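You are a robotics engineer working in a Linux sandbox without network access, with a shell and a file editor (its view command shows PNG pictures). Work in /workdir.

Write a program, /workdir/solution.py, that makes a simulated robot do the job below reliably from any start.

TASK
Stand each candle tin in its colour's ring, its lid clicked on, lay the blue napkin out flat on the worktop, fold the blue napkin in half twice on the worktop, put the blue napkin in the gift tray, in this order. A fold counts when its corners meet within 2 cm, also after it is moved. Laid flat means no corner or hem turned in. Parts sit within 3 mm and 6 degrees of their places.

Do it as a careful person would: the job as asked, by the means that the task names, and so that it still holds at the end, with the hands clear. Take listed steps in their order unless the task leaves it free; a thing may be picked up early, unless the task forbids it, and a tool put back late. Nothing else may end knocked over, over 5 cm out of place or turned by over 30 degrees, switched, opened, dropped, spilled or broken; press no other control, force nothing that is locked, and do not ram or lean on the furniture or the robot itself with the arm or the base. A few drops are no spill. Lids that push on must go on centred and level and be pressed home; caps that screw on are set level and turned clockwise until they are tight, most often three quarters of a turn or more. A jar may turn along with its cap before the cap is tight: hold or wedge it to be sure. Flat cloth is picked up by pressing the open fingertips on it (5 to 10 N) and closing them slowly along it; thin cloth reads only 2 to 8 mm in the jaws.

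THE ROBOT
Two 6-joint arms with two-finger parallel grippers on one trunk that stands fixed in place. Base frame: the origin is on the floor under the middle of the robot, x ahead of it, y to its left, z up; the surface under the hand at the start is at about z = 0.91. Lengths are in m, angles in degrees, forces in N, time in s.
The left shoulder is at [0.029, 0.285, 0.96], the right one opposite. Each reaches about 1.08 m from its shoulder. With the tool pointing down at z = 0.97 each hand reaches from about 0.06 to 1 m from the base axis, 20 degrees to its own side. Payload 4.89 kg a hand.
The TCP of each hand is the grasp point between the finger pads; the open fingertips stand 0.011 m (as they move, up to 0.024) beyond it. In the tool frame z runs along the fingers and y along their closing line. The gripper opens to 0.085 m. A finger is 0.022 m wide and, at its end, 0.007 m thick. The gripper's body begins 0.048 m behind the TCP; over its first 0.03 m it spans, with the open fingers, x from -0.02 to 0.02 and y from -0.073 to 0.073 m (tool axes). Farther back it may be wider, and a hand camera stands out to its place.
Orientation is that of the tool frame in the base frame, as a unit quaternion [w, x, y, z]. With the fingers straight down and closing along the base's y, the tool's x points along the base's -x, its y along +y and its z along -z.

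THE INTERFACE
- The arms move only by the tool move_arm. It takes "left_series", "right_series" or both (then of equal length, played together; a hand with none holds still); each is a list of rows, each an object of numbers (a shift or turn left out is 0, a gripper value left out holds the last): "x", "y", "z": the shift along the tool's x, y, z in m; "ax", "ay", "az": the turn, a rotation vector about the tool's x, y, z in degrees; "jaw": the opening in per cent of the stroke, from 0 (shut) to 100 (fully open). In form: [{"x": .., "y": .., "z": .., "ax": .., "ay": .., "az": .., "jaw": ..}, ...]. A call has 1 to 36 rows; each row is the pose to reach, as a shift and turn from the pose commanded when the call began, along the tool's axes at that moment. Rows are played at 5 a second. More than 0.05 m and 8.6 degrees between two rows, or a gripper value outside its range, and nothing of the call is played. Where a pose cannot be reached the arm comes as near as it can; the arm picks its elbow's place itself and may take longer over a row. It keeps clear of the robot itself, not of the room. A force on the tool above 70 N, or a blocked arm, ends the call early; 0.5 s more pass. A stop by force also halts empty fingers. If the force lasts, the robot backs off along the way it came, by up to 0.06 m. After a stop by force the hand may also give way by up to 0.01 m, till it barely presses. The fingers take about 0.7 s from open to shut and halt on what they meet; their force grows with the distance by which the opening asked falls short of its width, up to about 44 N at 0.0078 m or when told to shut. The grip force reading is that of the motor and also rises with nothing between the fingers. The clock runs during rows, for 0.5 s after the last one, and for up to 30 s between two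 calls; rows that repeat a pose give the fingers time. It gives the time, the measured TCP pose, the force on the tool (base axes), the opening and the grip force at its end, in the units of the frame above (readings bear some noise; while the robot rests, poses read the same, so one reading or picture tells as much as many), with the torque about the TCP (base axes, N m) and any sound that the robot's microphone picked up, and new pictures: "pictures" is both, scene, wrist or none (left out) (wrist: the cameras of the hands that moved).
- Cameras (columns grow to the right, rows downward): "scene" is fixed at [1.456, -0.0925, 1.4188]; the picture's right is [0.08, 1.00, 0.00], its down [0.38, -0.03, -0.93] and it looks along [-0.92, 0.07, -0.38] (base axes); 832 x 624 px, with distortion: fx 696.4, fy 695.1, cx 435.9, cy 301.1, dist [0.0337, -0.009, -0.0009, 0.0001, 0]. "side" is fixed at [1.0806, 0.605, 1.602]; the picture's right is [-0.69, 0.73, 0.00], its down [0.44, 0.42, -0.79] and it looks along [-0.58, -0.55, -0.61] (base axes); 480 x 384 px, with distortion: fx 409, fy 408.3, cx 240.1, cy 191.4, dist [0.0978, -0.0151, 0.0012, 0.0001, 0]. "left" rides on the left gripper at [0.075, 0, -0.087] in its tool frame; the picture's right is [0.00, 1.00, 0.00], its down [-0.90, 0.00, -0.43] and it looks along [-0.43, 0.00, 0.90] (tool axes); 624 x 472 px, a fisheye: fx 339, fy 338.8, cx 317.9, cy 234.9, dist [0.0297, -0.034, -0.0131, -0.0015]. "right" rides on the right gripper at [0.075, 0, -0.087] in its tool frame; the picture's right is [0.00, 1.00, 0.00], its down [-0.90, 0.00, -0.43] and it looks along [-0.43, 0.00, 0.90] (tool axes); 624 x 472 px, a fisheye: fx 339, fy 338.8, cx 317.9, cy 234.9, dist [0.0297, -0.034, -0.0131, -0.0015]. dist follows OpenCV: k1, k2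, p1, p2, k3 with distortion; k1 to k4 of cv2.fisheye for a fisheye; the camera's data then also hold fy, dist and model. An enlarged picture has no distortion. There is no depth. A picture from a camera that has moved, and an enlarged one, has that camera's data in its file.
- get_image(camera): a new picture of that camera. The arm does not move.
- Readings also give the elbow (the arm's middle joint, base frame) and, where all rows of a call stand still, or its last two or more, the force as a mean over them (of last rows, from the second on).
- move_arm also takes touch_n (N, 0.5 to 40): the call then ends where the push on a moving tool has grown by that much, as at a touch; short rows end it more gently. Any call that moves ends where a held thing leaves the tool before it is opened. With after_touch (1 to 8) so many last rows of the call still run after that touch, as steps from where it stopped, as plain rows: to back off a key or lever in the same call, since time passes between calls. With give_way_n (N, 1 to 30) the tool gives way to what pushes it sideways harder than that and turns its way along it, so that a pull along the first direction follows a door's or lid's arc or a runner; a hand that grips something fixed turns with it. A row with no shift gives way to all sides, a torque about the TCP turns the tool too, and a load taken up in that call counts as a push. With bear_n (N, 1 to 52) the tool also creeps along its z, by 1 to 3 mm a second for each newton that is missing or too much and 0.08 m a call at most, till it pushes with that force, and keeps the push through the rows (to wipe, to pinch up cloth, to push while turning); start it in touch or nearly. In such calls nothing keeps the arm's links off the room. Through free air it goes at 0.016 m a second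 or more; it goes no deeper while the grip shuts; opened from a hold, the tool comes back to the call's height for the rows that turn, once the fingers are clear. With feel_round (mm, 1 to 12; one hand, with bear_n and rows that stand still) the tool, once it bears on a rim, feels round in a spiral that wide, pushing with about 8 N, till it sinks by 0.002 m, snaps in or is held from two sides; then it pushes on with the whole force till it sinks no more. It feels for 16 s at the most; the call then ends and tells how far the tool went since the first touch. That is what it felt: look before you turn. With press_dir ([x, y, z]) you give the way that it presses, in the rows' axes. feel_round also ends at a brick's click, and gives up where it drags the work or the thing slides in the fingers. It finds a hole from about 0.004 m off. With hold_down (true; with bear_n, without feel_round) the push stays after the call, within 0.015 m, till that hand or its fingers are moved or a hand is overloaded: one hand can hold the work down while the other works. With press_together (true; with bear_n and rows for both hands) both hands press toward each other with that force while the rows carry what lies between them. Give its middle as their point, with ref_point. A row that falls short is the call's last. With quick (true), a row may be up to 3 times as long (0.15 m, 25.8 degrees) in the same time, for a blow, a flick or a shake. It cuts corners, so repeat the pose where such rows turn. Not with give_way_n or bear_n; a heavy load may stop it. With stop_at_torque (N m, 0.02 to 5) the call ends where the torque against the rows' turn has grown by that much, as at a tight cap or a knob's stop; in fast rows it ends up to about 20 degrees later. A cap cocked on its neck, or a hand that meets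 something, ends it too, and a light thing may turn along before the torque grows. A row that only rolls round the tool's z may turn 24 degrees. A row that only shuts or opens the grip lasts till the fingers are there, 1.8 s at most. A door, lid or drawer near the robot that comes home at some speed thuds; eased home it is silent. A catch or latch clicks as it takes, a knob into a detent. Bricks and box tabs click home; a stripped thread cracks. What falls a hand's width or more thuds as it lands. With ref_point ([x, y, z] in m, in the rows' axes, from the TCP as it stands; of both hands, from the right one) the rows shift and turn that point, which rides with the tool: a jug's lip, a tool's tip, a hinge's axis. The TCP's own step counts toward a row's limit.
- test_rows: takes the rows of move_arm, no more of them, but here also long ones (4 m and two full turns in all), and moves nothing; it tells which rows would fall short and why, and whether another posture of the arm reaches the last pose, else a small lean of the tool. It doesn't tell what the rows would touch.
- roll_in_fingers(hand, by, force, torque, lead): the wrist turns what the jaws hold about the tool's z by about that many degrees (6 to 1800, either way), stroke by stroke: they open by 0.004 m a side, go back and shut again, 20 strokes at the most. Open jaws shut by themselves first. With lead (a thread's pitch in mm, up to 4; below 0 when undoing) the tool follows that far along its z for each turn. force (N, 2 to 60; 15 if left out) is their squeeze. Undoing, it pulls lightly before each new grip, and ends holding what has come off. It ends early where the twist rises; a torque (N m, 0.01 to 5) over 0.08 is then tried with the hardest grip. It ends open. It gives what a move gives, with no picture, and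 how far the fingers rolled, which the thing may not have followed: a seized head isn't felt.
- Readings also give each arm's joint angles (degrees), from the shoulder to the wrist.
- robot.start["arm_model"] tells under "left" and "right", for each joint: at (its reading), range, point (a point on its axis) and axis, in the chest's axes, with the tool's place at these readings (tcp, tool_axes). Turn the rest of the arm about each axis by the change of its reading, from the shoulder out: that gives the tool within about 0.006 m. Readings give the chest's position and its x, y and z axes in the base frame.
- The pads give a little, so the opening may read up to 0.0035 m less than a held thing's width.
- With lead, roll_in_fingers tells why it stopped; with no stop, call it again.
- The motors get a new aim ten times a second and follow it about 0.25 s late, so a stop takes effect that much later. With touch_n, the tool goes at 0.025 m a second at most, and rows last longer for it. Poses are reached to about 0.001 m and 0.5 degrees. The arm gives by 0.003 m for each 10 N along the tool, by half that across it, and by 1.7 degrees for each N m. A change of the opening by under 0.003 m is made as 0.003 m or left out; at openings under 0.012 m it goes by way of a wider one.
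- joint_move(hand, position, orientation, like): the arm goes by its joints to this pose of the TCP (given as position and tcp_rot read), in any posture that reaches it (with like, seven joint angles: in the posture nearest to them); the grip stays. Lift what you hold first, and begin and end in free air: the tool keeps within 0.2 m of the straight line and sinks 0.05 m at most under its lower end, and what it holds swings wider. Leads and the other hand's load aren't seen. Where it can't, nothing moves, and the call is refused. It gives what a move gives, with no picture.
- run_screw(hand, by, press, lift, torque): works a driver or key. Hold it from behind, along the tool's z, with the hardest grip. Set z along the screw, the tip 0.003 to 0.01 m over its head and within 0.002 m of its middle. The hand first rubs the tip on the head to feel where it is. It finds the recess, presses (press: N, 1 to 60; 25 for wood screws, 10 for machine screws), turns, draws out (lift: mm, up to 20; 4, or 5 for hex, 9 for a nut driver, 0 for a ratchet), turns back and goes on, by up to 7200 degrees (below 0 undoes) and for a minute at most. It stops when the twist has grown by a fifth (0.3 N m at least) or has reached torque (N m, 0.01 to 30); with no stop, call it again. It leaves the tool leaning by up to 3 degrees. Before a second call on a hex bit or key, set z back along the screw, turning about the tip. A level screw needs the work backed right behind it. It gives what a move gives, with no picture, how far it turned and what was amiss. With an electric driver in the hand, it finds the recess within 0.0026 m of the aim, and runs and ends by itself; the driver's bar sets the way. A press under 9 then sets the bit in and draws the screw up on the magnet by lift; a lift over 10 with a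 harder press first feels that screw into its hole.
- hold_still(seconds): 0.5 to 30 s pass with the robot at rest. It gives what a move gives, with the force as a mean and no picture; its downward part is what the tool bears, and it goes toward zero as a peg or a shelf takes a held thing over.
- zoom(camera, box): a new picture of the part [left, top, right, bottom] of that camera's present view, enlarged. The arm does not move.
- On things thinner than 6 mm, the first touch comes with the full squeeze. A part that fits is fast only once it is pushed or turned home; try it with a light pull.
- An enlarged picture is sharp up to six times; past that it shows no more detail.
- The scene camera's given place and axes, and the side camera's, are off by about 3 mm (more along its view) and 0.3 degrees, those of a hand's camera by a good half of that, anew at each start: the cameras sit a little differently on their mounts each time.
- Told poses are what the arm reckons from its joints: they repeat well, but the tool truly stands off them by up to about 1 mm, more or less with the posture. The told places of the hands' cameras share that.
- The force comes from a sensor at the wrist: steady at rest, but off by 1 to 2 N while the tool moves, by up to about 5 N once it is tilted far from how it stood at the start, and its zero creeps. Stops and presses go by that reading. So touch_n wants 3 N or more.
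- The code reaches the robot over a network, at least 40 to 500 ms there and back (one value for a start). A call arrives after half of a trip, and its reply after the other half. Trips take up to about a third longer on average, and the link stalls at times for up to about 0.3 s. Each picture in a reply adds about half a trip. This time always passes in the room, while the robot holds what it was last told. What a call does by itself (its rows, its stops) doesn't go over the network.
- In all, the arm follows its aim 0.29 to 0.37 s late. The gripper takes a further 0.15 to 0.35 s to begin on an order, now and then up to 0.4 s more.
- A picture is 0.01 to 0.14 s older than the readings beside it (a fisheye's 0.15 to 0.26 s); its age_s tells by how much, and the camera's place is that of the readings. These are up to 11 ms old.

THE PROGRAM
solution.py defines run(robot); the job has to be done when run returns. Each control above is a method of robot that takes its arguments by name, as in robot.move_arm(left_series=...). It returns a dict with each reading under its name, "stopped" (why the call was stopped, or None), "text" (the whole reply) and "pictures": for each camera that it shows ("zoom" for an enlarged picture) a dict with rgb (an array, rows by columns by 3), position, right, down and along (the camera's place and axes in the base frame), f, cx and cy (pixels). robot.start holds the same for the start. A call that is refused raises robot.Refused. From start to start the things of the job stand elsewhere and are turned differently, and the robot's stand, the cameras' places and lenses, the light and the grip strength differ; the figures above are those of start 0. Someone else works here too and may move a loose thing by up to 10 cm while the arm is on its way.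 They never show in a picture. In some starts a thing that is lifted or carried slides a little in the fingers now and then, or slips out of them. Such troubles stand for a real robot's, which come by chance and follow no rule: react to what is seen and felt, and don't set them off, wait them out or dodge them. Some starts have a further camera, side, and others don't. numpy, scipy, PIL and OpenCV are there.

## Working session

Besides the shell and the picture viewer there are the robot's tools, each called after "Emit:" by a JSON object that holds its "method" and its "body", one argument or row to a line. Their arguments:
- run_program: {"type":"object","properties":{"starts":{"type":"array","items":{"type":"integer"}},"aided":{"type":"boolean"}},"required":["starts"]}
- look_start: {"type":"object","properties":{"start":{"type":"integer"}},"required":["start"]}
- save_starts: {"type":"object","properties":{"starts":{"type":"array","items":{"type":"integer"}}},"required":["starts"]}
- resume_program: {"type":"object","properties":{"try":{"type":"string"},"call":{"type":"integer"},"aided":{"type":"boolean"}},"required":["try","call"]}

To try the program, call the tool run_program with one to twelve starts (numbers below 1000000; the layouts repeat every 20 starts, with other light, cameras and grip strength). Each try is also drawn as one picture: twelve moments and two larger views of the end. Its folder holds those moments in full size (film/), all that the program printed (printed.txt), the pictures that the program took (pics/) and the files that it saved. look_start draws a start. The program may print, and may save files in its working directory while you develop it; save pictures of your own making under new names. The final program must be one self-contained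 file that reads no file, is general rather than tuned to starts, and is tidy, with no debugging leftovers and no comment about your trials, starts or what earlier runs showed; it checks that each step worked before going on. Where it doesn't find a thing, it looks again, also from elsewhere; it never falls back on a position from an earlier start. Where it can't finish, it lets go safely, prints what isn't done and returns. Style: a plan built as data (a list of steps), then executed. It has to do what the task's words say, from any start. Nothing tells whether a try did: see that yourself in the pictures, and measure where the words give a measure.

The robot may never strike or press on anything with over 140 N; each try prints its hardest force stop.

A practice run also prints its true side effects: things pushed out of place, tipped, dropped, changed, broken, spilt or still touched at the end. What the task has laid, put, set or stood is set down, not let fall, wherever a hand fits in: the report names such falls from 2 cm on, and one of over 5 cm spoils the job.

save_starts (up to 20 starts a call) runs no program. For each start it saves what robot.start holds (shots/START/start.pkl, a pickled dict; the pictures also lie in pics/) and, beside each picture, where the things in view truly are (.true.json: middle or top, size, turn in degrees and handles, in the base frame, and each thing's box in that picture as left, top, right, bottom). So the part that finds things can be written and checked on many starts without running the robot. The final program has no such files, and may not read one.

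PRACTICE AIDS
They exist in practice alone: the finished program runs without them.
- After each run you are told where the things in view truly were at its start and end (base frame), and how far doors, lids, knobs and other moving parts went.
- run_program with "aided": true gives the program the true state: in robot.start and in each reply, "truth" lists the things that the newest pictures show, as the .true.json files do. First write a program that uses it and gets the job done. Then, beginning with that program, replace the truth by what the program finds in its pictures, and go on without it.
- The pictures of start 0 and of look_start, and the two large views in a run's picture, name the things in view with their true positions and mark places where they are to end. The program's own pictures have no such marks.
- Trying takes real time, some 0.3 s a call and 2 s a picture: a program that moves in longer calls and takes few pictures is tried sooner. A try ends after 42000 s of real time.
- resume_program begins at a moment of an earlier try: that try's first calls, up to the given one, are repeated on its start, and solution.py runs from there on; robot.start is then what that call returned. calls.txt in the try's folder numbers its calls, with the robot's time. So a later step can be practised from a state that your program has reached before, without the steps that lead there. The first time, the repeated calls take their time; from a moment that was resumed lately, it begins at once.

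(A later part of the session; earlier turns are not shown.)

Emit:
{"method": "run_program", "body": {
  "starts": [280,282,283,285,287,289,293,299,290,291,295,294],
  "aided": true
}}

```text
start 280: the program ran to its end; ended at 628 s after 271 calls; force stops 0; side effects: none; picture: runs/027_start280/film.png
truly, at the start (base frame, m): candle tin middle [0.529, -0.453, 0.927], turned -87.0 degrees; candle tin middle [0.504, -0.334, 0.927], turned 94.0 degrees; candle tin middle [0.674, -0.12, 0.927], turned -10.0 degrees; candle tin middle [0.695, -0.254, 0.927], turned 95.0 degrees; tin lid middle [0.529, -0.182, 0.916], turned -97.0 degrees; tin lid middle [0.582, -0.378, 0.916], turned -171.0 degrees; tin lid middle [0.614, -0.256, 0.916], turned -177.0 degrees; tin lid middle [0.674, -0.405, 0.916], turned 171.0 degrees; blue napkin middle [0.613, 0.075, 0.928], its own corners [[0.638, 0.116, 0.911], [0.683, 0.031, 0.911], [0.551, -0.025, 0.911], [0.522, 0.183, 0.911]], 30% lying open; worktop top [0.85, 0.12, 0.91], turned -90.0 degrees; gift tray top [0.605, 0.364, 0.914], turned -90.0 degrees; gift tray middle [0.605, 0.44, 0.922], turned -90.0 degrees; whelk shell middle [0.761, 0.372, 0.923], turned 64.0 degrees; scallop shell middle [0.776, 0.316, 0.919], turned -134.0 degrees; cockle shell middle [0.76, 0.422, 0.921], turned -74.0 degrees; cockle shell middle [0.821, 0.378, 0.922], turned -137.0 degrees
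truly, at the end (base frame, m): candle tin middle [0.653, 0.573, 0.932], turned -87.0 degrees; candle tin middle [0.653, 0.501, 0.932], turned 94.0 degrees; candle tin middle [0.559, 0.573, 0.932], turned -10.0 degrees; candle tin middle [0.559, 0.501, 0.932], turned 96.0 degrees; tin lid middle [0.653, 0.573, 0.945], turned -98.0 degrees; tin lid middle [0.559, 0.501, 0.945], turned -172.0 degrees; tin lid middle [0.559, 0.573, 0.945], turned -178.0 degrees; tin lid middle [0.653, 0.501, 0.945], turned 170.0 degrees; blue napkin middle [0.601, 0.365, 0.918], its own corners [[0.53, 0.292, 0.916], [0.538, 0.293, 0.924], [0.532, 0.296, 0.922], [0.533, 0.29, 0.916]], 26% lying open; worktop top [0.85, 0.12, 0.91], turned -90.0 degrees; gift tray top [0.605, 0.364, 0.914], turned -90.0 degrees; gift tray middle [0.606, 0.44, 0.922], turned -90.0 degrees; whelk shell middle [0.761, 0.372, 0.923], turned 64.0 degrees; cockle shell middle [0.76, 0.422, 0.921], turned -74.0 degrees; scallop shell middle [0.776, 0.316, 0.919], turned -134.0 degrees; scallop shell middle [0.768, 0.488, 0.92], turned -86.0 degrees
truly, parts that move: kitchen scale tare button slides from 0 (shut) to 2 (open) mm: -0 at the start, -0 to -0 on the way, -0 at the end; top linen drawer unit drawer slides from 0 (shut) to 475 (open) mm: -0 at the start, -0 to -0 on the way, -0 at the end; second linen drawer unit drawer slides from 0 (shut) to 475 (open) mm: 0 at the start, 0 to 0 on the way, 0 at the end; right glassware cupboard door turns from 0 (shut) to 94 (open) degrees: 0 at the start, 0 to 0 on the way, 0 at the end
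267 trouble with "the lid clicked onto the orange tin": the fingers did not close on it

start 282: the program ran to its end; ended at 594 s after 270 calls; force stops 0; side effects: none; picture: runs/027_start282/film.png
truly, at the start (base frame, m): candle tin middle [0.471, -0.304, 0.927], turned -1.0 degrees; candle tin middle [0.487, -0.404, 0.927], turned -79.0 degrees; candle tin middle [0.596, -0.226, 0.927], turned 100.0 degrees; candle tin middle [0.63, -0.377, 0.927], turned 138.0 degrees; tin lid middle [0.523, -0.505, 0.916], turned -105.0 degrees; tin lid middle [0.462, -0.605, 0.916], turned -31.0 degrees; tin lid middle [0.629, -0.483, 0.916], turned 169.0 degrees; tin lid middle [0.615, -0.58, 0.916], turned -132.0 degrees; blue napkin middle [0.568, -0.054, 0.927], its own corners [[0.59, -0.032, 0.911], [0.615, -0.126, 0.911], [0.52, -0.135, 0.911], [0.504, 0.062, 0.911]], 30% lying open; worktop top [0.8, 0.02, 0.91], turned -90.0 degrees; gift tray top [0.555, 0.264, 0.914], turned -90.0 degrees; gift tray middle [0.555, 0.34, 0.922], turned -90.0 degrees
truly, at the end (base frame, m): candle tin middle [0.604, 0.473, 0.932], turned -1.0 degrees; candle tin middle [0.603, 0.402, 0.932], turned -79.0 degrees; candle tin middle [0.509, 0.473, 0.932], turned 101.0 degrees; candle tin middle [0.509, 0.401, 0.932], turned 137.0 degrees; tin lid middle [0.509, 0.473, 0.945], turned -101.0 degrees; tin lid middle [0.603, 0.402, 0.945], turned -33.0 degrees; tin lid middle [0.604, 0.473, 0.946], turned 169.0 degrees; tin lid middle [0.509, 0.401, 0.945], turned -131.0 degrees; blue napkin middle [0.548, 0.259, 0.918], its own corners [[0.478, 0.185, 0.916], [0.479, 0.191, 0.926], [0.478, 0.194, 0.922], [0.479, 0.19, 0.917]], 26% lying open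; worktop top [0.8, 0.02, 0.91], turned -90.0 degrees; gift tray top [0.556, 0.264, 0.914], turned -90.0 degrees; gift tray middle [0.556, 0.34, 0.922], turned -90.0 degrees; whelk shell middle [0.711, 0.272, 0.923], turned 64.0 degrees; cockle shell middle [0.71, 0.322, 0.921], turned -74.0 degrees; scallop shell middle [0.726, 0.216, 0.919], turned -134.0 degrees; scallop shell middle [0.718, 0.388, 0.92], turned -86.0 degrees
truly, parts that move: kitchen scale tare button slides from 0 (shut) to 2 (open) mm: -0 at the start, -0 to -0 on the way, -0 at the end; top linen drawer unit drawer slides from 0 (shut) to 475 (open) mm: -0 at the start, -0 to -0 on the way, -0 at the end

start 283: the program ran to its end; ended at 617 s after 280 calls; force stops 0; side effects: none; picture: runs/027_start283/film.png
truly, at the start (base frame, m): candle tin middle [0.619, -0.154, 0.927], turned -116.0 degrees; candle tin middle [0.581, -0.239, 0.927], turned 129.0 degrees; candle tin middle [0.707, -0.15, 0.927], turned 179.0 degrees; candle tin middle [0.711, -0.231, 0.927], turned 145.0 degrees; tin lid middle [0.567, -0.336, 0.916], turned -94.0 degrees; tin lid middle [0.599, -0.452, 0.916], turned 166.0 degrees; tin lid middle [0.72, -0.352, 0.916], turned -64.0 degrees; tin lid middle [0.726, -0.453, 0.916], turned 92.0 degrees; blue napkin middle [0.674, 0.081, 0.924], its own corners [[0.713, 0.114, 0.911], [0.737, 0.02, 0.911], [0.607, 0.001, 0.911], [0.626, 0.218, 0.911]], 31% lying open; worktop top [0.9, 0.17, 0.91], turned -90.0 degrees; gift tray top [0.655, 0.414, 0.914], turned -90.0 degrees; gift tray middle [0.655, 0.49, 0.922], turned -90.0 degrees; whelk shell middle [0.81, 0.422, 0.923], turned 64.0 degrees; scallop shell middle [0.826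, 0.366, 0.919], turned -134.0 degrees; cockle shell middle [0.81, 0.472, 0.921], turned -74.0 degrees; whelk shell middle [0.885, 0.375, 0.926], turned 69.0 degrees
truly, at the end (base frame, m): candle tin middle [0.703, 0.622, 0.932], turned -117.0 degrees; candle tin middle [0.703, 0.551, 0.932], turned 125.0 degrees; candle tin middle [0.609, 0.623, 0.932], turned -151.0 degrees; candle tin middle [0.609, 0.552, 0.932], turned 146.0 degrees; tin lid middle [0.704, 0.622, 0.946], turned -98.0 degrees; tin lid middle [0.703, 0.551, 0.945], turned 167.0 degrees; tin lid middle [0.609, 0.623, 0.945], turned -63.0 degrees; tin lid middle [0.609, 0.552, 0.945], turned 97.0 degrees; blue napkin middle [0.654, 0.41, 0.918], its own corners [[0.584, 0.34, 0.916], [0.587, 0.339, 0.923], [0.579, 0.341, 0.919], [0.587, 0.338, 0.916]], 26% lying open; worktop top [0.9, 0.17, 0.91], turned -90.0 degrees; gift tray top [0.655, 0.414, 0.914], turned -90.0 degrees; gift tray middle [0.655, 0.49, 0.922], turned -90.0 degrees; whelk shell middle [0.81, 0.422, 0.923], turned 64.0 degrees; cockle shell middle [0.81, 0.472, 0.921], turned -74.0 degrees; scallop shell middle [0.826, 0.366, 0.919], turned -134.0 degrees; scallop shell middle [0.818, 0.538, 0.92], turned -86.0 degrees
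truly, parts that move: kitchen scale tare button slides from 0 (shut) to 2 (open) mm: -0 at the start, -0 to -0 on the way, -0 at the end; top linen drawer unit drawer slides from 0 (shut) to 475 (open) mm: -0 at the start, -0 to -0 on the way, -0 at the end
367 trouble with "the lid clicked onto the pink tin": the fingers did not close on it

start 285: the program ran to its end; ended at 671 s after 307 calls; force stops 0; side effects: none; picture: runs/027_start285/film.png
truly, at the start (base frame, m): candle tin middle [0.603, -0.361, 0.927], turned 167.0 degrees; candle tin middle [0.597, -0.454, 0.927], turned 135.0 degrees; candle tin middle [0.757, -0.227, 0.927], turned -35.0 degrees; candle tin middle [0.709, -0.372, 0.927], turned 35.0 degrees; tin lid middle [0.682, -0.494, 0.916], turned 12.0 degrees; tin lid middle [0.631, -0.594, 0.916], turned 29.0 degrees; tin lid middle [0.765, -0.456, 0.916], turned -172.0 degrees; tin lid middle [0.764, -0.583, 0.916], turned -133.0 degrees; blue napkin middle [0.721, -0.024, 0.924], its own corners [[0.763, 0.006, 0.911], [0.794, -0.084, 0.911], [0.615, -0.101, 0.911], [0.669, 0.106, 0.911]], 33% lying open; worktop top [0.95, 0.02, 0.91], turned -90.0 degrees; gift tray top [0.705, 0.264, 0.914], turned -90.0 degrees; gift tray middle [0.705, 0.34, 0.922], turned -90.0 degrees
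truly, at the end (base frame, m): candle tin middle [0.752, 0.472, 0.932], turned 169.0 degrees; candle tin middle [0.752, 0.4, 0.932], turned 135.0 degrees; candle tin middle [0.659, 0.473, 0.932], turned -33.0 degrees; candle tin middle [0.659, 0.4, 0.932], turned 34.0 degrees; tin lid middle [0.659, 0.473, 0.945], turned 12.0 degrees; tin lid middle [0.752, 0.4, 0.945], turned 30.0 degrees; tin lid middle [0.752, 0.472, 0.945], turned -171.0 degrees; tin lid middle [0.659, 0.4, 0.945], turned -132.0 degrees; blue napkin middle [0.699, 0.261, 0.918], its own corners [[0.628, 0.187, 0.916], [0.636, 0.19, 0.921], [0.629, 0.192, 0.92], [0.632, 0.187, 0.916]], 26% lying open; worktop top [0.95, 0.02, 0.91], turned -90.0 degrees; gift tray top [0.705, 0.264, 0.914], turned -90.0 degrees; gift tray middle [0.705, 0.34, 0.922], turned -90.0 degrees; whelk shell middle [0.86, 0.272, 0.923], turned 64.0 degrees; cockle shell middle [0.86, 0.322, 0.921], turned -74.0 degrees; scallop shell middle [0.876, 0.216, 0.919], turned -134.0 degrees; scallop shell middle [0.868, 0.388, 0.92], turned -86.0 degrees
truly, parts that move: kitchen scale tare button slides from 0 (shut) to 2 (open) mm: -0 at the start, -0 to -0 on the way, -0 at the end; top linen drawer unit drawer slides from 0 (shut) to 475 (open) mm: -0 at the start, -0 to -0 on the way, -0 at the end
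210 trouble with "the pink tin stood in its ring": the fingers did not close on it

start 287: the program ran to its end; ended at 671 s after 279 calls; force stops 0; side effects: none; picture: runs/027_start287/film.png
truly, at the start (base frame, m): candle tin middle [0.502, -0.166, 0.927], turned 44.0 degrees; candle tin middle [0.541, -0.283, 0.927], turned 179.0 degrees; candle tin middle [0.683, -0.153, 0.927], turned -151.0 degrees; candle tin middle [0.665, -0.25, 0.927], turned -171.0 degrees; tin lid middle [0.535, -0.359, 0.916], turned -86.0 degrees; tin lid middle [0.51, -0.497, 0.916], turned -85.0 degrees; tin lid middle [0.68, -0.368, 0.916], turned -55.0 degrees; tin lid middle [0.588, -0.487, 0.916], turned -79.0 degrees; blue napkin middle [0.624, 0.022, 0.924], its own corners [[0.65, 0.06, 0.911], [0.703, -0.018, 0.911], [0.595, -0.08, 0.911], [0.525, 0.096, 0.911]], 33% lying open; worktop top [0.85, 0.12, 0.91], turned -90.0 degrees; gift tray top [0.605, 0.364, 0.914], turned -90.0 degrees; gift tray middle [0.605, 0.44, 0.922], turned -90.0 degrees; scallop shell middle [0.776, 0.316, 0.919], turned -134.0 degrees; whelk shell middle [0.761, 0.372, 0.923], turned 64.0 degrees; cockle shell middle [0.76, 0.422, 0.921], turned -74.0 degrees; tea towel middle [0.84, -0.325, 0.913], its own corners [[0.726, -0.492, 0.911], [0.731, -0.49, 0.913], [0.73, -0.484, 0.914], [0.73, -0.479, 0.916]], 27% lying open
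truly, at the end (base frame, m): candle tin middle [0.653, 0.573, 0.932], turned 44.0 degrees; candle tin middle [0.653, 0.501, 0.932], turned 139.0 degrees; candle tin middle [0.559, 0.573, 0.932], turned -150.0 degrees; candle tin middle [0.559, 0.501, 0.932], turned -170.0 degrees; tin lid middle [0.653, 0.573, 0.945], turned -86.0 degrees; tin lid middle [0.653, 0.501, 0.945], turned -85.0 degrees; tin lid middle [0.559, 0.573, 0.945], turned -56.0 degrees; tin lid middle [0.559, 0.501, 0.945], turned -79.0 degrees; blue napkin middle [0.603, 0.359, 0.918], its own corners [[0.533, 0.287, 0.917], [0.532, 0.292, 0.927], [0.53, 0.295, 0.926], [0.549, 0.303, 0.916]], 27% lying open; worktop top [0.85, 0.12, 0.91], turned -90.0 degrees; gift tray top [0.606, 0.364, 0.914], turned -90.0 degrees; gift tray middle [0.606, 0.44, 0.922], turned -90.0 degrees; whelk shell middle [0.761, 0.372, 0.923], turned 64.0 degrees; cockle shell middle [0.76, 0.422, 0.921], turned -74.0 degrees; scallop shell middle [0.776, 0.316, 0.919], turned -134.0 degrees; scallop shell middle [0.768, 0.488, 0.92], turned -86.0 degrees
truly, parts that move: kitchen scale tare button slides from 0 (shut) to 2 (open) mm: -0 at the start, -0 to -0 on the way, -0 at the end; top linen drawer unit drawer slides from 0 (shut) to 475 (open) mm: -0 at the start, -0 to -0 on the way, -0 at the end

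start 289: the program ran to its end; ended at 657 s after 279 calls; force stops 0; side effects: none; picture: runs/027_start289/film.png
truly, at the start (base frame, m): candle tin middle [0.682, -0.409, 0.927], turned 85.0 degrees; candle tin middle [0.539, -0.246, 0.927], turned 98.0 degrees; candle tin middle [0.638, -0.218, 0.927], turned -27.0 degrees; candle tin middle [0.647, -0.332, 0.927], turned 77.0 degrees; tin lid middle [0.511, -0.439, 0.916], turned -95.0 degrees; tin lid middle [0.531, -0.543, 0.916], turned -24.0 degrees; tin lid middle [0.522, -0.337, 0.916], turned 34.0 degrees; tin lid middle [0.67, -0.499, 0.916], turned -166.0 degrees; blue napkin middle [0.621, -0.003, 0.927], its own corners [[0.664, 0.032, 0.911], [0.684, -0.045, 0.911], [0.535, -0.08, 0.911], [0.592, 0.128, 0.911]], 32% lying open; worktop top [0.85, 0.07, 0.91], turned -90.0 degrees; gift tray top [0.605, 0.314, 0.914], turned -90.0 degrees; gift tray middle [0.605, 0.39, 0.922], turned -90.0 degrees; tea towel middle [0.84, -0.375, 0.913], its own corners [[0.726, -0.542, 0.911], [0.731, -0.54, 0.913], [0.73, -0.534, 0.914], [0.73, -0.529, 0.916]], 27% lying open
truly, at the end (base frame, m): candle tin middle [0.654, 0.523, 0.932], turned 135.0 degrees; candle tin middle [0.654, 0.451, 0.932], turned 99.0 degrees; candle tin middle [0.559, 0.523, 0.932], turned -30.0 degrees; candle tin middle [0.56, 0.451, 0.932], turned 78.0 degrees; tin lid middle [0.559, 0.523, 0.945], turned -101.0 degrees; tin lid middle [0.654, 0.451, 0.945], turned -24.0 degrees; tin lid middle [0.654, 0.523, 0.945], turned 34.0 degrees; tin lid middle [0.56, 0.451, 0.945], turned -169.0 degrees; blue napkin middle [0.602, 0.311, 0.918], its own corners [[0.529, 0.239, 0.916], [0.537, 0.24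, 0.921], [0.531, 0.244, 0.92], [0.531, 0.24, 0.917]], 26% lying open; worktop top [0.85, 0.07, 0.91], turned -90.0 degrees; gift tray top [0.606, 0.314, 0.914], turned -90.0 degrees; gift tray middle [0.606, 0.39, 0.922], turned -90.0 degrees; whelk shell middle [0.761, 0.322, 0.923], turned 64.0 degrees; cockle shell middle [0.76, 0.372, 0.921], turned -74.0 degrees; scallop shell middle [0.776, 0.266, 0.919], turned -134.0 degrees; scallop shell middle [0.768, 0.438, 0.92], turned -86.0 degrees
truly, parts that move: kitchen scale tare button slides from 0 (shut) to 2 (open) mm: -0 at the start, -0 to -0 on the way, -0 at the end; top linen drawer unit drawer slides from 0 (shut) to 475 (open) mm: -0 at the start, -0 to -0 on the way, -0 at the end; second linen drawer unit drawer slides from 0 (shut) to 475 (open) mm: 0 at the start, 0 to 0 on the way, 0 at the end

start 293: the program ran to its end; ended at 731 s after 311 calls; force stops 0; side effects: none; picture: runs/027_start293/film.png
truly, at the start (base frame, m): candle tin middle [0.532, -0.224, 0.927], turned -34.0 degrees; candle tin middle [0.53, -0.393, 0.927], turned -121.0 degrees; candle tin middle [0.678, -0.313, 0.927], turned -17.0 degrees; candle tin middle [0.616, -0.408, 0.927], turned 96.0 degrees; tin lid middle [0.532, -0.476, 0.916], turned -83.0 degrees; tin lid middle [0.545, -0.552, 0.916], turned -89.0 degrees; tin lid middle [0.66, -0.495, 0.916], turned -85.0 degrees; tin lid middle [0.661, -0.585, 0.916], turned -75.0 degrees; blue napkin middle [0.601, -0.052, 0.928], its own corners [[0.647, -0.01, 0.911], [0.673, -0.11, 0.911], [0.554, -0.129, 0.911], [0.525, 0.077, 0.911]], 32% lying open; worktop top [0.85, 0.02, 0.91], turned -90.0 degrees; gift tray top [0.605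, 0.264, 0.914], turned -90.0 degrees
truly, at the end (base frame, m): candle tin middle [0.653, 0.472, 0.932], turned -33.0 degrees; candle tin middle [0.653, 0.4, 0.932], turned -121.0 degrees; candle tin middle [0.559, 0.473, 0.932], turned -17.0 degrees; candle tin middle [0.559, 0.401, 0.932], turned 97.0 degrees; tin lid middle [0.653, 0.472, 0.945], turned -43.0 degrees; tin lid middle [0.559, 0.401, 0.945], turned -89.0 degrees; tin lid middle [0.559, 0.473, 0.945], turned -45.0 degrees; tin lid middle [0.653, 0.4, 0.945], turned -75.0 degrees; blue napkin middle [0.599, 0.257, 0.917], its own corners [[0.528, 0.185, 0.916], [0.531, 0.189, 0.923], [0.527, 0.191, 0.917], [0.53, 0.187, 0.917]], 26% lying open; worktop top [0.85, 0.02, 0.91], turned -90.0 degrees; gift tray top [0.605, 0.264, 0.914], turned -90.0 degrees; gift tray middle [0.605, 0.34, 0.922], turned -90.0 degrees; whelk shell middle [0.761, 0.272, 0.923], turned 64.0 degrees; cockle shell middle [0.76, 0.322, 0.921], turned -74.0 degrees; scallop shell middle [0.776, 0.216, 0.919], turned -134.0 degrees; scallop shell middle [0.768, 0.388, 0.92], turned -86.0 degrees
truly, parts that move: kitchen scale tare button slides from 0 (shut) to 2 (open) mm: -0 at the start, -0 to -0 on the way, -0 at the end; top linen drawer unit drawer slides from 0 (shut) to 475 (open) mm: -0 at the start, -0 to -0 on the way, -0 at the end
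187 trouble with "the pink tin stood in its ring": the fingers did not close on it
256 trouble with "the lid clicked onto the teal tin": the fingers did not close on it
339 trouble with "the lid clicked onto the orange tin": the fingers did not close on it

start 299: the program ran to its end; ended at 616 s after 299 calls; force stops 0; side effects: none; picture: runs/027_start299/film.png
truly, at the start (base frame, m): candle tin middle [0.569, -0.309, 0.927], turned -178.0 degrees; candle tin middle [0.541, -0.434, 0.927], turned -96.0 degrees; candle tin middle [0.724, -0.304, 0.927], turned -64.0 degrees; candle tin middle [0.717, -0.416, 0.927], turned 18.0 degrees; tin lid middle [0.568, -0.537, 0.916], turned 83.0 degrees; tin lid middle [0.583, -0.625, 0.916], turned -85.0 degrees; tin lid middle [0.673, -0.508, 0.916], turned -71.0 degrees; tin lid middle [0.709, -0.614, 0.916], turned 73.0 degrees; blue napkin middle [0.697, -0.095, 0.927], its own corners [[0.728, -0.058, 0.911], [0.755, -0.146, 0.911], [0.646, -0.198, 0.911], [0.58, -0.008, 0.911]], 30% lying open; worktop top [0.9, -0.03, 0.91], turned -90.0 degrees; gift tray top [0.655, 0.214, 0.914], turned -90.0 degrees
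truly, at the end (base frame, m): candle tin middle [0.703, 0.423, 0.932], turned -178.0 degrees; candle tin middle [0.703, 0.351, 0.932], turned -95.0 degrees; candle tin middle [0.609, 0.424, 0.932], turned -64.0 degrees; candle tin middle [0.609, 0.351, 0.932], turned 18.0 degrees; tin lid middle [0.609, 0.424, 0.945], turned 113.0 degrees; tin lid middle [0.703, 0.351, 0.945], turned -85.0 degrees; tin lid middle [0.703, 0.423, 0.945], turned -70.0 degrees; tin lid middle [0.609, 0.351, 0.945], turned 75.0 degrees; blue napkin middle [0.653, 0.213, 0.918], its own corners [[0.583, 0.138, 0.916], [0.589, 0.142, 0.924], [0.583, 0.144, 0.92], [0.587, 0.137, 0.917]], 27% lying open; worktop top [0.9, -0.03, 0.91], turned -90.0 degrees; gift tray top [0.655, 0.214, 0.914], turned -90.0 degrees; gift tray middle [0.655, 0.29, 0.922], turned -90.0 degrees; whelk shell middle [0.81, 0.222, 0.923], turned 64.0 degrees; cockle shell middle [0.81, 0.272, 0.921], turned -74.0 degrees; scallop shell middle [0.826, 0.166, 0.919], turned -134.0 degrees; scallop shell middle [0.818, 0.338, 0.92], turned -86.0 degrees
truly, parts that move: kitchen scale tare button slides from 0 (shut) to 2 (open) mm: -0 at the start, -0 to -0 on the way, -0 at the end; top linen drawer unit drawer slides from 0 (shut) to 475 (open) mm: -0 at the start, -0 to -0 on the way, -0 at the end
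322 trouble with "the lid clicked onto the purple tin": the fingers did not close on it

start 290: the program ran to its end; ended at 694 s after 287 calls; force stops 0; side effects: none; picture: runs/027_start290/film.png
truly, at the start (base frame, m): candle tin middle [0.49, -0.288, 0.927], turned -105.0 degrees; candle tin middle [0.498, -0.188, 0.927], turned -84.0 degrees; candle tin middle [0.568, -0.209, 0.927], turned 94.0 degrees; candle tin middle [0.591, -0.331, 0.927], turned 177.0 degrees; tin lid middle [0.607, -0.117, 0.916], turned -175.0 degrees; tin lid middle [0.456, -0.504, 0.916], turned -32.0 degrees; tin lid middle [0.514, -0.37, 0.916], turned -20.0 degrees; tin lid middle [0.603, -0.488, 0.916], turned 137.0 degrees; blue napkin middle [0.56, 0.049, 0.928], its own corners [[0.581, 0.083, 0.911], [0.63, -0.01, 0.911], [0.54, -0.048, 0.911], [0.447, 0.133, 0.911]], 31% lying open; worktop top [0.8, 0.12, 0.91], turned -90.0 degrees; gift tray top [0.555, 0.364, 0.914], turned -90.0 degrees; tea towel middle [0.79, -0.325, 0.913], its own corners [[0.676, -0.492, 0.911], [0.681, -0.49, 0.913], [0.68, -0.484, 0.914], [0.68, -0.479, 0.916]], 27% lying open; gift tray middle [0.555, 0.44, 0.922], turned -90.0 degrees; top linen drawer unit drawer middle [0.642, -0.255, 0.776], slid to -0.0 (shut 0.0, open 0.475); whelk shell middle [0.711, 0.372, 0.923], turned 64.0 degrees; scallop shell middle [0.726, 0.316, 0.919], turned -134.0 degrees
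truly, at the end (base frame, m): candle tin middle [0.602, 0.573, 0.932], turned -104.0 degrees; candle tin middle [0.603, 0.502, 0.932], turned -85.0 degrees; candle tin middle [0.509, 0.574, 0.932], turned 164.0 degrees; candle tin middle [0.509, 0.502, 0.932], turned 176.0 degrees; tin lid middle [0.602, 0.573, 0.945], turned -176.0 degrees; tin lid middle [0.603, 0.502, 0.945], turned -31.0 degrees; tin lid middle [0.509, 0.574, 0.945], turned -21.0 degrees; tin lid middle [0.509, 0.502, 0.945], turned 138.0 degrees; blue napkin middle [0.554, 0.358, 0.918], its own corners [[0.489, 0.286, 0.916], [0.479, 0.292, 0.924], [0.478, 0.291, 0.92], [0.491, 0.29, 0.917]], 26% lying open; worktop top [0.8, 0.12, 0.91], turned -90.0 degrees; gift tray top [0.555, 0.364, 0.914], turned -90.0 degrees; gift tray middle [0.556, 0.44, 0.922], turned -90.0 degrees; whelk shell middle [0.711, 0.372, 0.923], turned 64.0 degrees; cockle shell middle [0.71, 0.422, 0.921], turned -74.0 degrees; scallop shell middle [0.726, 0.316, 0.919], turned -134.0 degrees; scallop shell middle [0.718, 0.488, 0.92], turned -86.0 degrees
truly, parts that move: top linen drawer unit drawer slides from 0 (shut) to 475 (open) mm: -0 at the start, -0 to -0 on the way, -0 at the end; kitchen scale tare button slides from 0 (shut) to 2 (open) mm: -0 at the start, -0 to -0 on the way, -0 at the end; second linen drawer unit drawer slides from 0 (shut) to 475 (open) mm: 0 at the start, 0 to 0 on the way, 0 at the end; right glassware cupboard door turns from 0 (shut) to 94 (open) degrees: 0 at the start, 0 to 0 on the way, 0 at the end
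242 trouble with "the lid clicked onto the orange tin": the fingers did not close on it
467 trouble with "the napkin laid out flat": the fingers did not take the cloth
610 trouble with "the napkin folded twice": the arm did not get there

start 291: the program ran to its end; ended at 598 s after 302 calls; force stops 0; side effects: none; picture: runs/027_start291/film.png
truly, at the start (base frame, m): candle tin middle [0.468, -0.319, 0.927], turned 105.0 degrees; candle tin middle [0.428, -0.458, 0.927], turned 81.0 degrees; candle tin middle [0.65, -0.268, 0.927], turned -97.0 degrees; candle tin middle [0.585, -0.436, 0.927], turned 41.0 degrees; tin lid middle [0.422, -0.549, 0.916], turned -92.0 degrees; tin lid middle [0.459, -0.627, 0.916], turned -83.0 degrees; tin lid middle [0.575, -0.546, 0.916], turned -88.0 degrees; tin lid middle [0.578, -0.624, 0.916], turned 165.0 degrees; blue napkin middle [0.518, -0.104, 0.927], its own corners [[0.544, -0.044, 0.911], [0.589, -0.129, 0.911], [0.486, -0.196, 0.911], [0.417, 0.0, 0.911]], 35% lying open; worktop top [0.75, -0.03, 0.91], turned -90.0 degrees; gift tray top [0.505, 0.214, 0.914], turned -90.0 degrees; gift tray middle [0.505, 0.29, 0.922], turned -90.0 degrees; scallop shell middle [0.676, 0.166, 0.919], turned -134.0 degrees; whelk shell middle [0.66, 0.222, 0.923], turned 64.0 degrees; tea towel middle [0.74, -0.475, 0.913], its own corners [[0.626, -0.642, 0.911], [0.631, -0.64, 0.913], [0.63, -0.633, 0.914], [0.63, -0.629, 0.916]], 27% lying open; top linen drawer unit drawer middle [0.592, -0.405, 0.776], slid to -0.0 (shut 0.0, open 0.475)
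truly, at the end (base frame, m): candle tin middle [0.554, 0.423, 0.932], turned 101.0 degrees; candle tin middle [0.553, 0.352, 0.932], turned 80.0 degrees; candle tin middle [0.459, 0.423, 0.932], turned -99.0 degrees; candle tin middle [0.46, 0.352, 0.932], turned 39.0 degrees; tin lid middle [0.459, 0.423, 0.945], turned -82.0 degrees; tin lid middle [0.553, 0.352, 0.945], turned -82.0 degrees; tin lid middle [0.554, 0.423, 0.945], turned -35.0 degrees; tin lid middle [0.46, 0.352, 0.945], turned 167.0 degrees; blue napkin middle [0.504, 0.213, 0.918], its own corners [[0.433, 0.14, 0.916], [0.441, 0.143, 0.925], [0.434, 0.145, 0.923], [0.436, 0.137, 0.916]], 27% lying open; worktop top [0.75, -0.03, 0.91], turned -90.0 degrees; gift tray top [0.506, 0.214, 0.914], turned -90.0 degrees; gift tray middle [0.506, 0.29, 0.922], turned -90.0 degrees; whelk shell middle [0.661, 0.222, 0.923], turned 64.0 degrees; cockle shell middle [0.66, 0.272, 0.921], turned -74.0 degrees; scallop shell middle [0.675, 0.167, 0.919], turned -134.0 degrees; scallop shell middle [0.668, 0.338, 0.92], turned -86.0 degrees
truly, parts that move: top linen drawer unit drawer slides from 0 (shut) to 475 (open) mm: -0 at the start, -0 to -0 on the way, -0 at the end; kitchen scale tare button slides from 0 (shut) to 2 (open) mm: -0 at the start, -0 to -0 on the way, -0 at the end; second linen drawer unit drawer slides from 0 (shut) to 475 (open) mm: 0 at the start, 0 to 0 on the way, 0 at the end
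202 trouble with "the lid clicked onto the teal tin": the fingers did not close on it
220 trouble with "the lid clicked onto the teal tin": the fingers did not close on it

start 295: the program ran to its end; ended at 237 s after 114 calls; force stops 0; side effects: none; picture: runs/027_start295/film.png
truly, at the start (base frame, m): candle tin middle [0.56, -0.251, 0.927], turned -133.0 degrees; candle tin middle [0.634, -0.405, 0.927], turned -99.0 degrees; candle tin middle [0.74, -0.277, 0.927], turned -9.0 degrees; candle tin middle [0.73, -0.366, 0.927], turned 71.0 degrees; tin lid middle [0.607, -0.485, 0.916], turned -90.0 degrees; tin lid middle [0.585, -0.586, 0.916], turned -148.0 degrees; tin lid middle [0.683, -0.482, 0.916], turned -98.0 degrees; tin lid middle [0.641, -0.246, 0.916], turned 177.0 degrees; blue napkin middle [0.684, -0.038, 0.928], its own corners [[0.714, -0.006, 0.911], [0.756, -0.084, 0.911], [0.629, -0.104, 0.91], [0.597, 0.058, 0.911]], 30% lying open; worktop top [0.9, 0.02, 0.91], turned -90.0 degrees; gift tray top [0.655, 0.264, 0.914], turned -90.0 degrees; gift tray middle [0.655, 0.34, 0.922], turned -90.0 degrees; top linen drawer unit drawer middle [0.742, -0.355, 0.776], slid to -0.0 (shut 0.0, open 0.475); tea towel middle [0.89, -0.425, 0.913], its own corners [[0.776, -0.592, 0.911], [0.781, -0.59, 0.913], [0.78, -0.584, 0.914], [0.78, -0.579, 0.916]], 27% lying open
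truly, at the end (base frame, m): candle tin middle [0.702, 0.473, 0.932], turned -98.0 degrees; candle tin middle [0.634, -0.405, 0.927], turned -99.0 degrees; candle tin middle [0.698, 0.212, 0.94], turned 0.0 degrees; candle tin middle [0.73, -0.366, 0.927], turned 71.0 degrees; tin lid middle [0.607, -0.485, 0.916], turned -90.0 degrees; tin lid middle [0.585, -0.586, 0.916], turned -148.0 degrees; tin lid middle [0.683, -0.482, 0.916], turned -98.0 degrees; tin lid middle [0.641, -0.246, 0.916], turned 177.0 degrees; blue napkin middle [0.684, -0.038, 0.928], its own corners [[0.714, -0.006, 0.911], [0.756, -0.084, 0.911], [0.629, -0.104, 0.91], [0.597, 0.058, 0.911]], 30% lying open; worktop top [0.9, 0.02, 0.91], turned -90.0 degrees; gift tray top [0.655, 0.264, 0.914], turned -90.0 degrees; scallop shell middle [0.826, 0.216, 0.919], turned -134.0 degrees; whelk shell middle [0.811, 0.272, 0.923], turned 64.0 degrees; gift tray middle [0.655, 0.34, 0.922], turned -90.0 degrees; whelk shell middle [0.885, 0.225, 0.926], turned 69.0 degrees; cockle shell middle [0.81, 0.322, 0.921], turned -74.0 degrees
truly, parts that move: top linen drawer unit drawer slides from 0 (shut) to 475 (open) mm: -0 at the start, -0 to -0 on the way, -0 at the end; kitchen scale tare button slides from 0 (shut) to 2 (open) mm: -0 at the start, -0 to -0 on the way, -0 at the end
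108 trouble with "the orange tin stood in its ring": stopped in row 7 (left hand): the held thing left the tool
139 trouble with "the orange tin stood in its ring": the fingers did not close on it
170 trouble with "the orange tin stood in its ring": the fingers did not close on it
201 trouble with "the orange tin stood in its ring": the fingers did not close on it
231 trouble with "the orange tin stood in its ring": the fingers did not close on it
236 NOT DONE: the orange tin stood in its ring
236 NOT DONE: the purple tin stood in its ring
236 NOT DONE: the pink tin stood in its ring
236 NOT DONE: the lid clicked onto the teal tin
236 NOT DONE: the lid clicked onto the orange tin
236 NOT DONE: the lid clicked onto the purple tin
236 NOT DONE: the lid clicked onto the pink tin
236 NOT DONE: the napkin laid out flat
236 NOT DONE: the napkin folded once
236 NOT DONE: the napkin folded twice
236 NOT DONE: the napkin put in the tray

start 294: the program ran to its end; ended at 752 s after 343 calls; force stops 0; side effects: none; picture: runs/027_start294/film.png
truly, at the start (base frame, m): candle tin middle [0.517, -0.331, 0.927], turned -107.0 degrees; candle tin middle [0.627, -0.266, 0.927], turned 1.0 degrees; candle tin middle [0.634, -0.353, 0.927], turned 165.0 degrees; candle tin middle [0.613, -0.436, 0.927], turned -107.0 degrees; tin lid middle [0.521, -0.442, 0.916], turned -144.0 degrees; tin lid middle [0.526, -0.577, 0.916], turned 30.0 degrees; tin lid middle [0.636, -0.537, 0.916], turned 2.0 degrees; tin lid middle [0.637, -0.631, 0.916], turned -106.0 degrees; blue napkin middle [0.594, -0.102, 0.928], its own corners [[0.616, -0.06, 0.911], [0.661, -0.152, 0.911], [0.542, -0.168, 0.911], [0.51, 0.01, 0.911]], 30% lying open; worktop top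 [0.85, -0.03, 0.91], turned -90.0 degrees; gift tray top [0.605, 0.214, 0.914], turned -90.0 degrees; gift tray middle [0.605, 0.29, 0.922], turned -90.0 degrees
truly, at the end (base frame, m): candle tin middle [0.653, 0.423, 0.932], turned -102.0 degrees; candle tin middle [0.654, 0.351, 0.932], turned 1.0 degrees; candle tin middle [0.559, 0.423, 0.932], turned 167.0 degrees; candle tin middle [0.559, 0.351, 0.932], turned -103.0 degrees; tin lid middle [0.653, 0.423, 0.945], turned -144.0 degrees; tin lid middle [0.559, 0.351, 0.945], turned 33.0 degrees; tin lid middle [0.559, 0.423, 0.946], turned 2.0 degrees; tin lid middle [0.654, 0.351, 0.945], turned -101.0 degrees; blue napkin middle [0.604, 0.209, 0.918], its own corners [[0.535, 0.136, 0.916], [0.535, 0.143, 0.932], [0.532, 0.142, 0.918], [0.535, 0.144, 0.917]], 27% lying open; worktop top [0.85, -0.03, 0.91], turned -90.0 degrees; gift tray top [0.605, 0.214, 0.914], turned -90.0 degrees; gift tray middle [0.605, 0.29, 0.922], turned -90.0 degrees; whelk shell middle [0.76, 0.222, 0.923], turned 64.0 degrees; cockle shell middle [0.76, 0.272, 0.921], turned -74.0 degrees; scallop shell middle [0.776, 0.166, 0.919], turned -134.0 degrees; scallop shell middle [0.768, 0.338, 0.92], turned -86.0 degrees
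truly, parts that move: kitchen scale tare button slides from 0 (shut) to 2 (open) mm: -0 at the start, -0 to -0 on the way, -0 at the end; top linen drawer unit drawer slides from 0 (shut) to 475 (open) mm: -0 at the start, -0 to -0 on the way, -0 at the end
404 trouble with "the lid clicked onto the pink tin": stopped in row 9 (right hand): the held thing left the tool
521 trouble with "the napkin laid out flat": it does not lie flat yet
```

```bash
cd /workdir; ls; wc src/*.py; cat nap1.sh; ls -d */ | head -50
```

```text
dev
geo.py
grid.py
mk.sh
mkfinal.sh
nap.sh
nap1.sh
pics
pk.py
rows.py
runs
seq.py
sheet.py
shots
solution.py
src
start0
truth.py
v
   62   265  1849 src/a_head.py
  101   677  5224 src/b_see.py
  210  1398 10674 src/c_find.py
  212  1184  9904 src/d_arms.py
  142   855  7171 src/e_bench.py
  191  1182  9509 src/f_tins.py
  421  2731 21700 src/g_napkin.py
   51   243  2155 src/z_run.py
 1390  8535 68186 total
# nap1.sh RUN START : napkin log of one start
grep -v 'done:\|cal \|  fit\|discs\|seated\|touch \|press \|snap' runs/$1_start$2/log.txt | awk -v pat="${3:-lay_flat}" '$0~pat{f=1} f' | sed -e 's/TRUE .*open/TRUE/' -e 's/ blunt \([0-9]*\) .*/ blunt \1/' -e 's/CLOTH //' -e 's/array//g' -e 's/np.float64//g' -e 's/\([0-9]\.[0-9][0-9][0-9][0-9]\)[0-9]*/\1/g' -e 's/, \[[-0-9., ]*\])/)/g' -e "s/\['\([a-z_]*\)'\]/\1/" -e 's/ d \[.*\]$/&/' | cut -c1-${4:-150} | awk '/TRUE/{$1="";printf "%s",$0;next}{printf "%s%s",(NR>1?"\n":""),$0}END{print ""}'
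dev/
pics/
runs/
shots/
src/
start0/
v/
```

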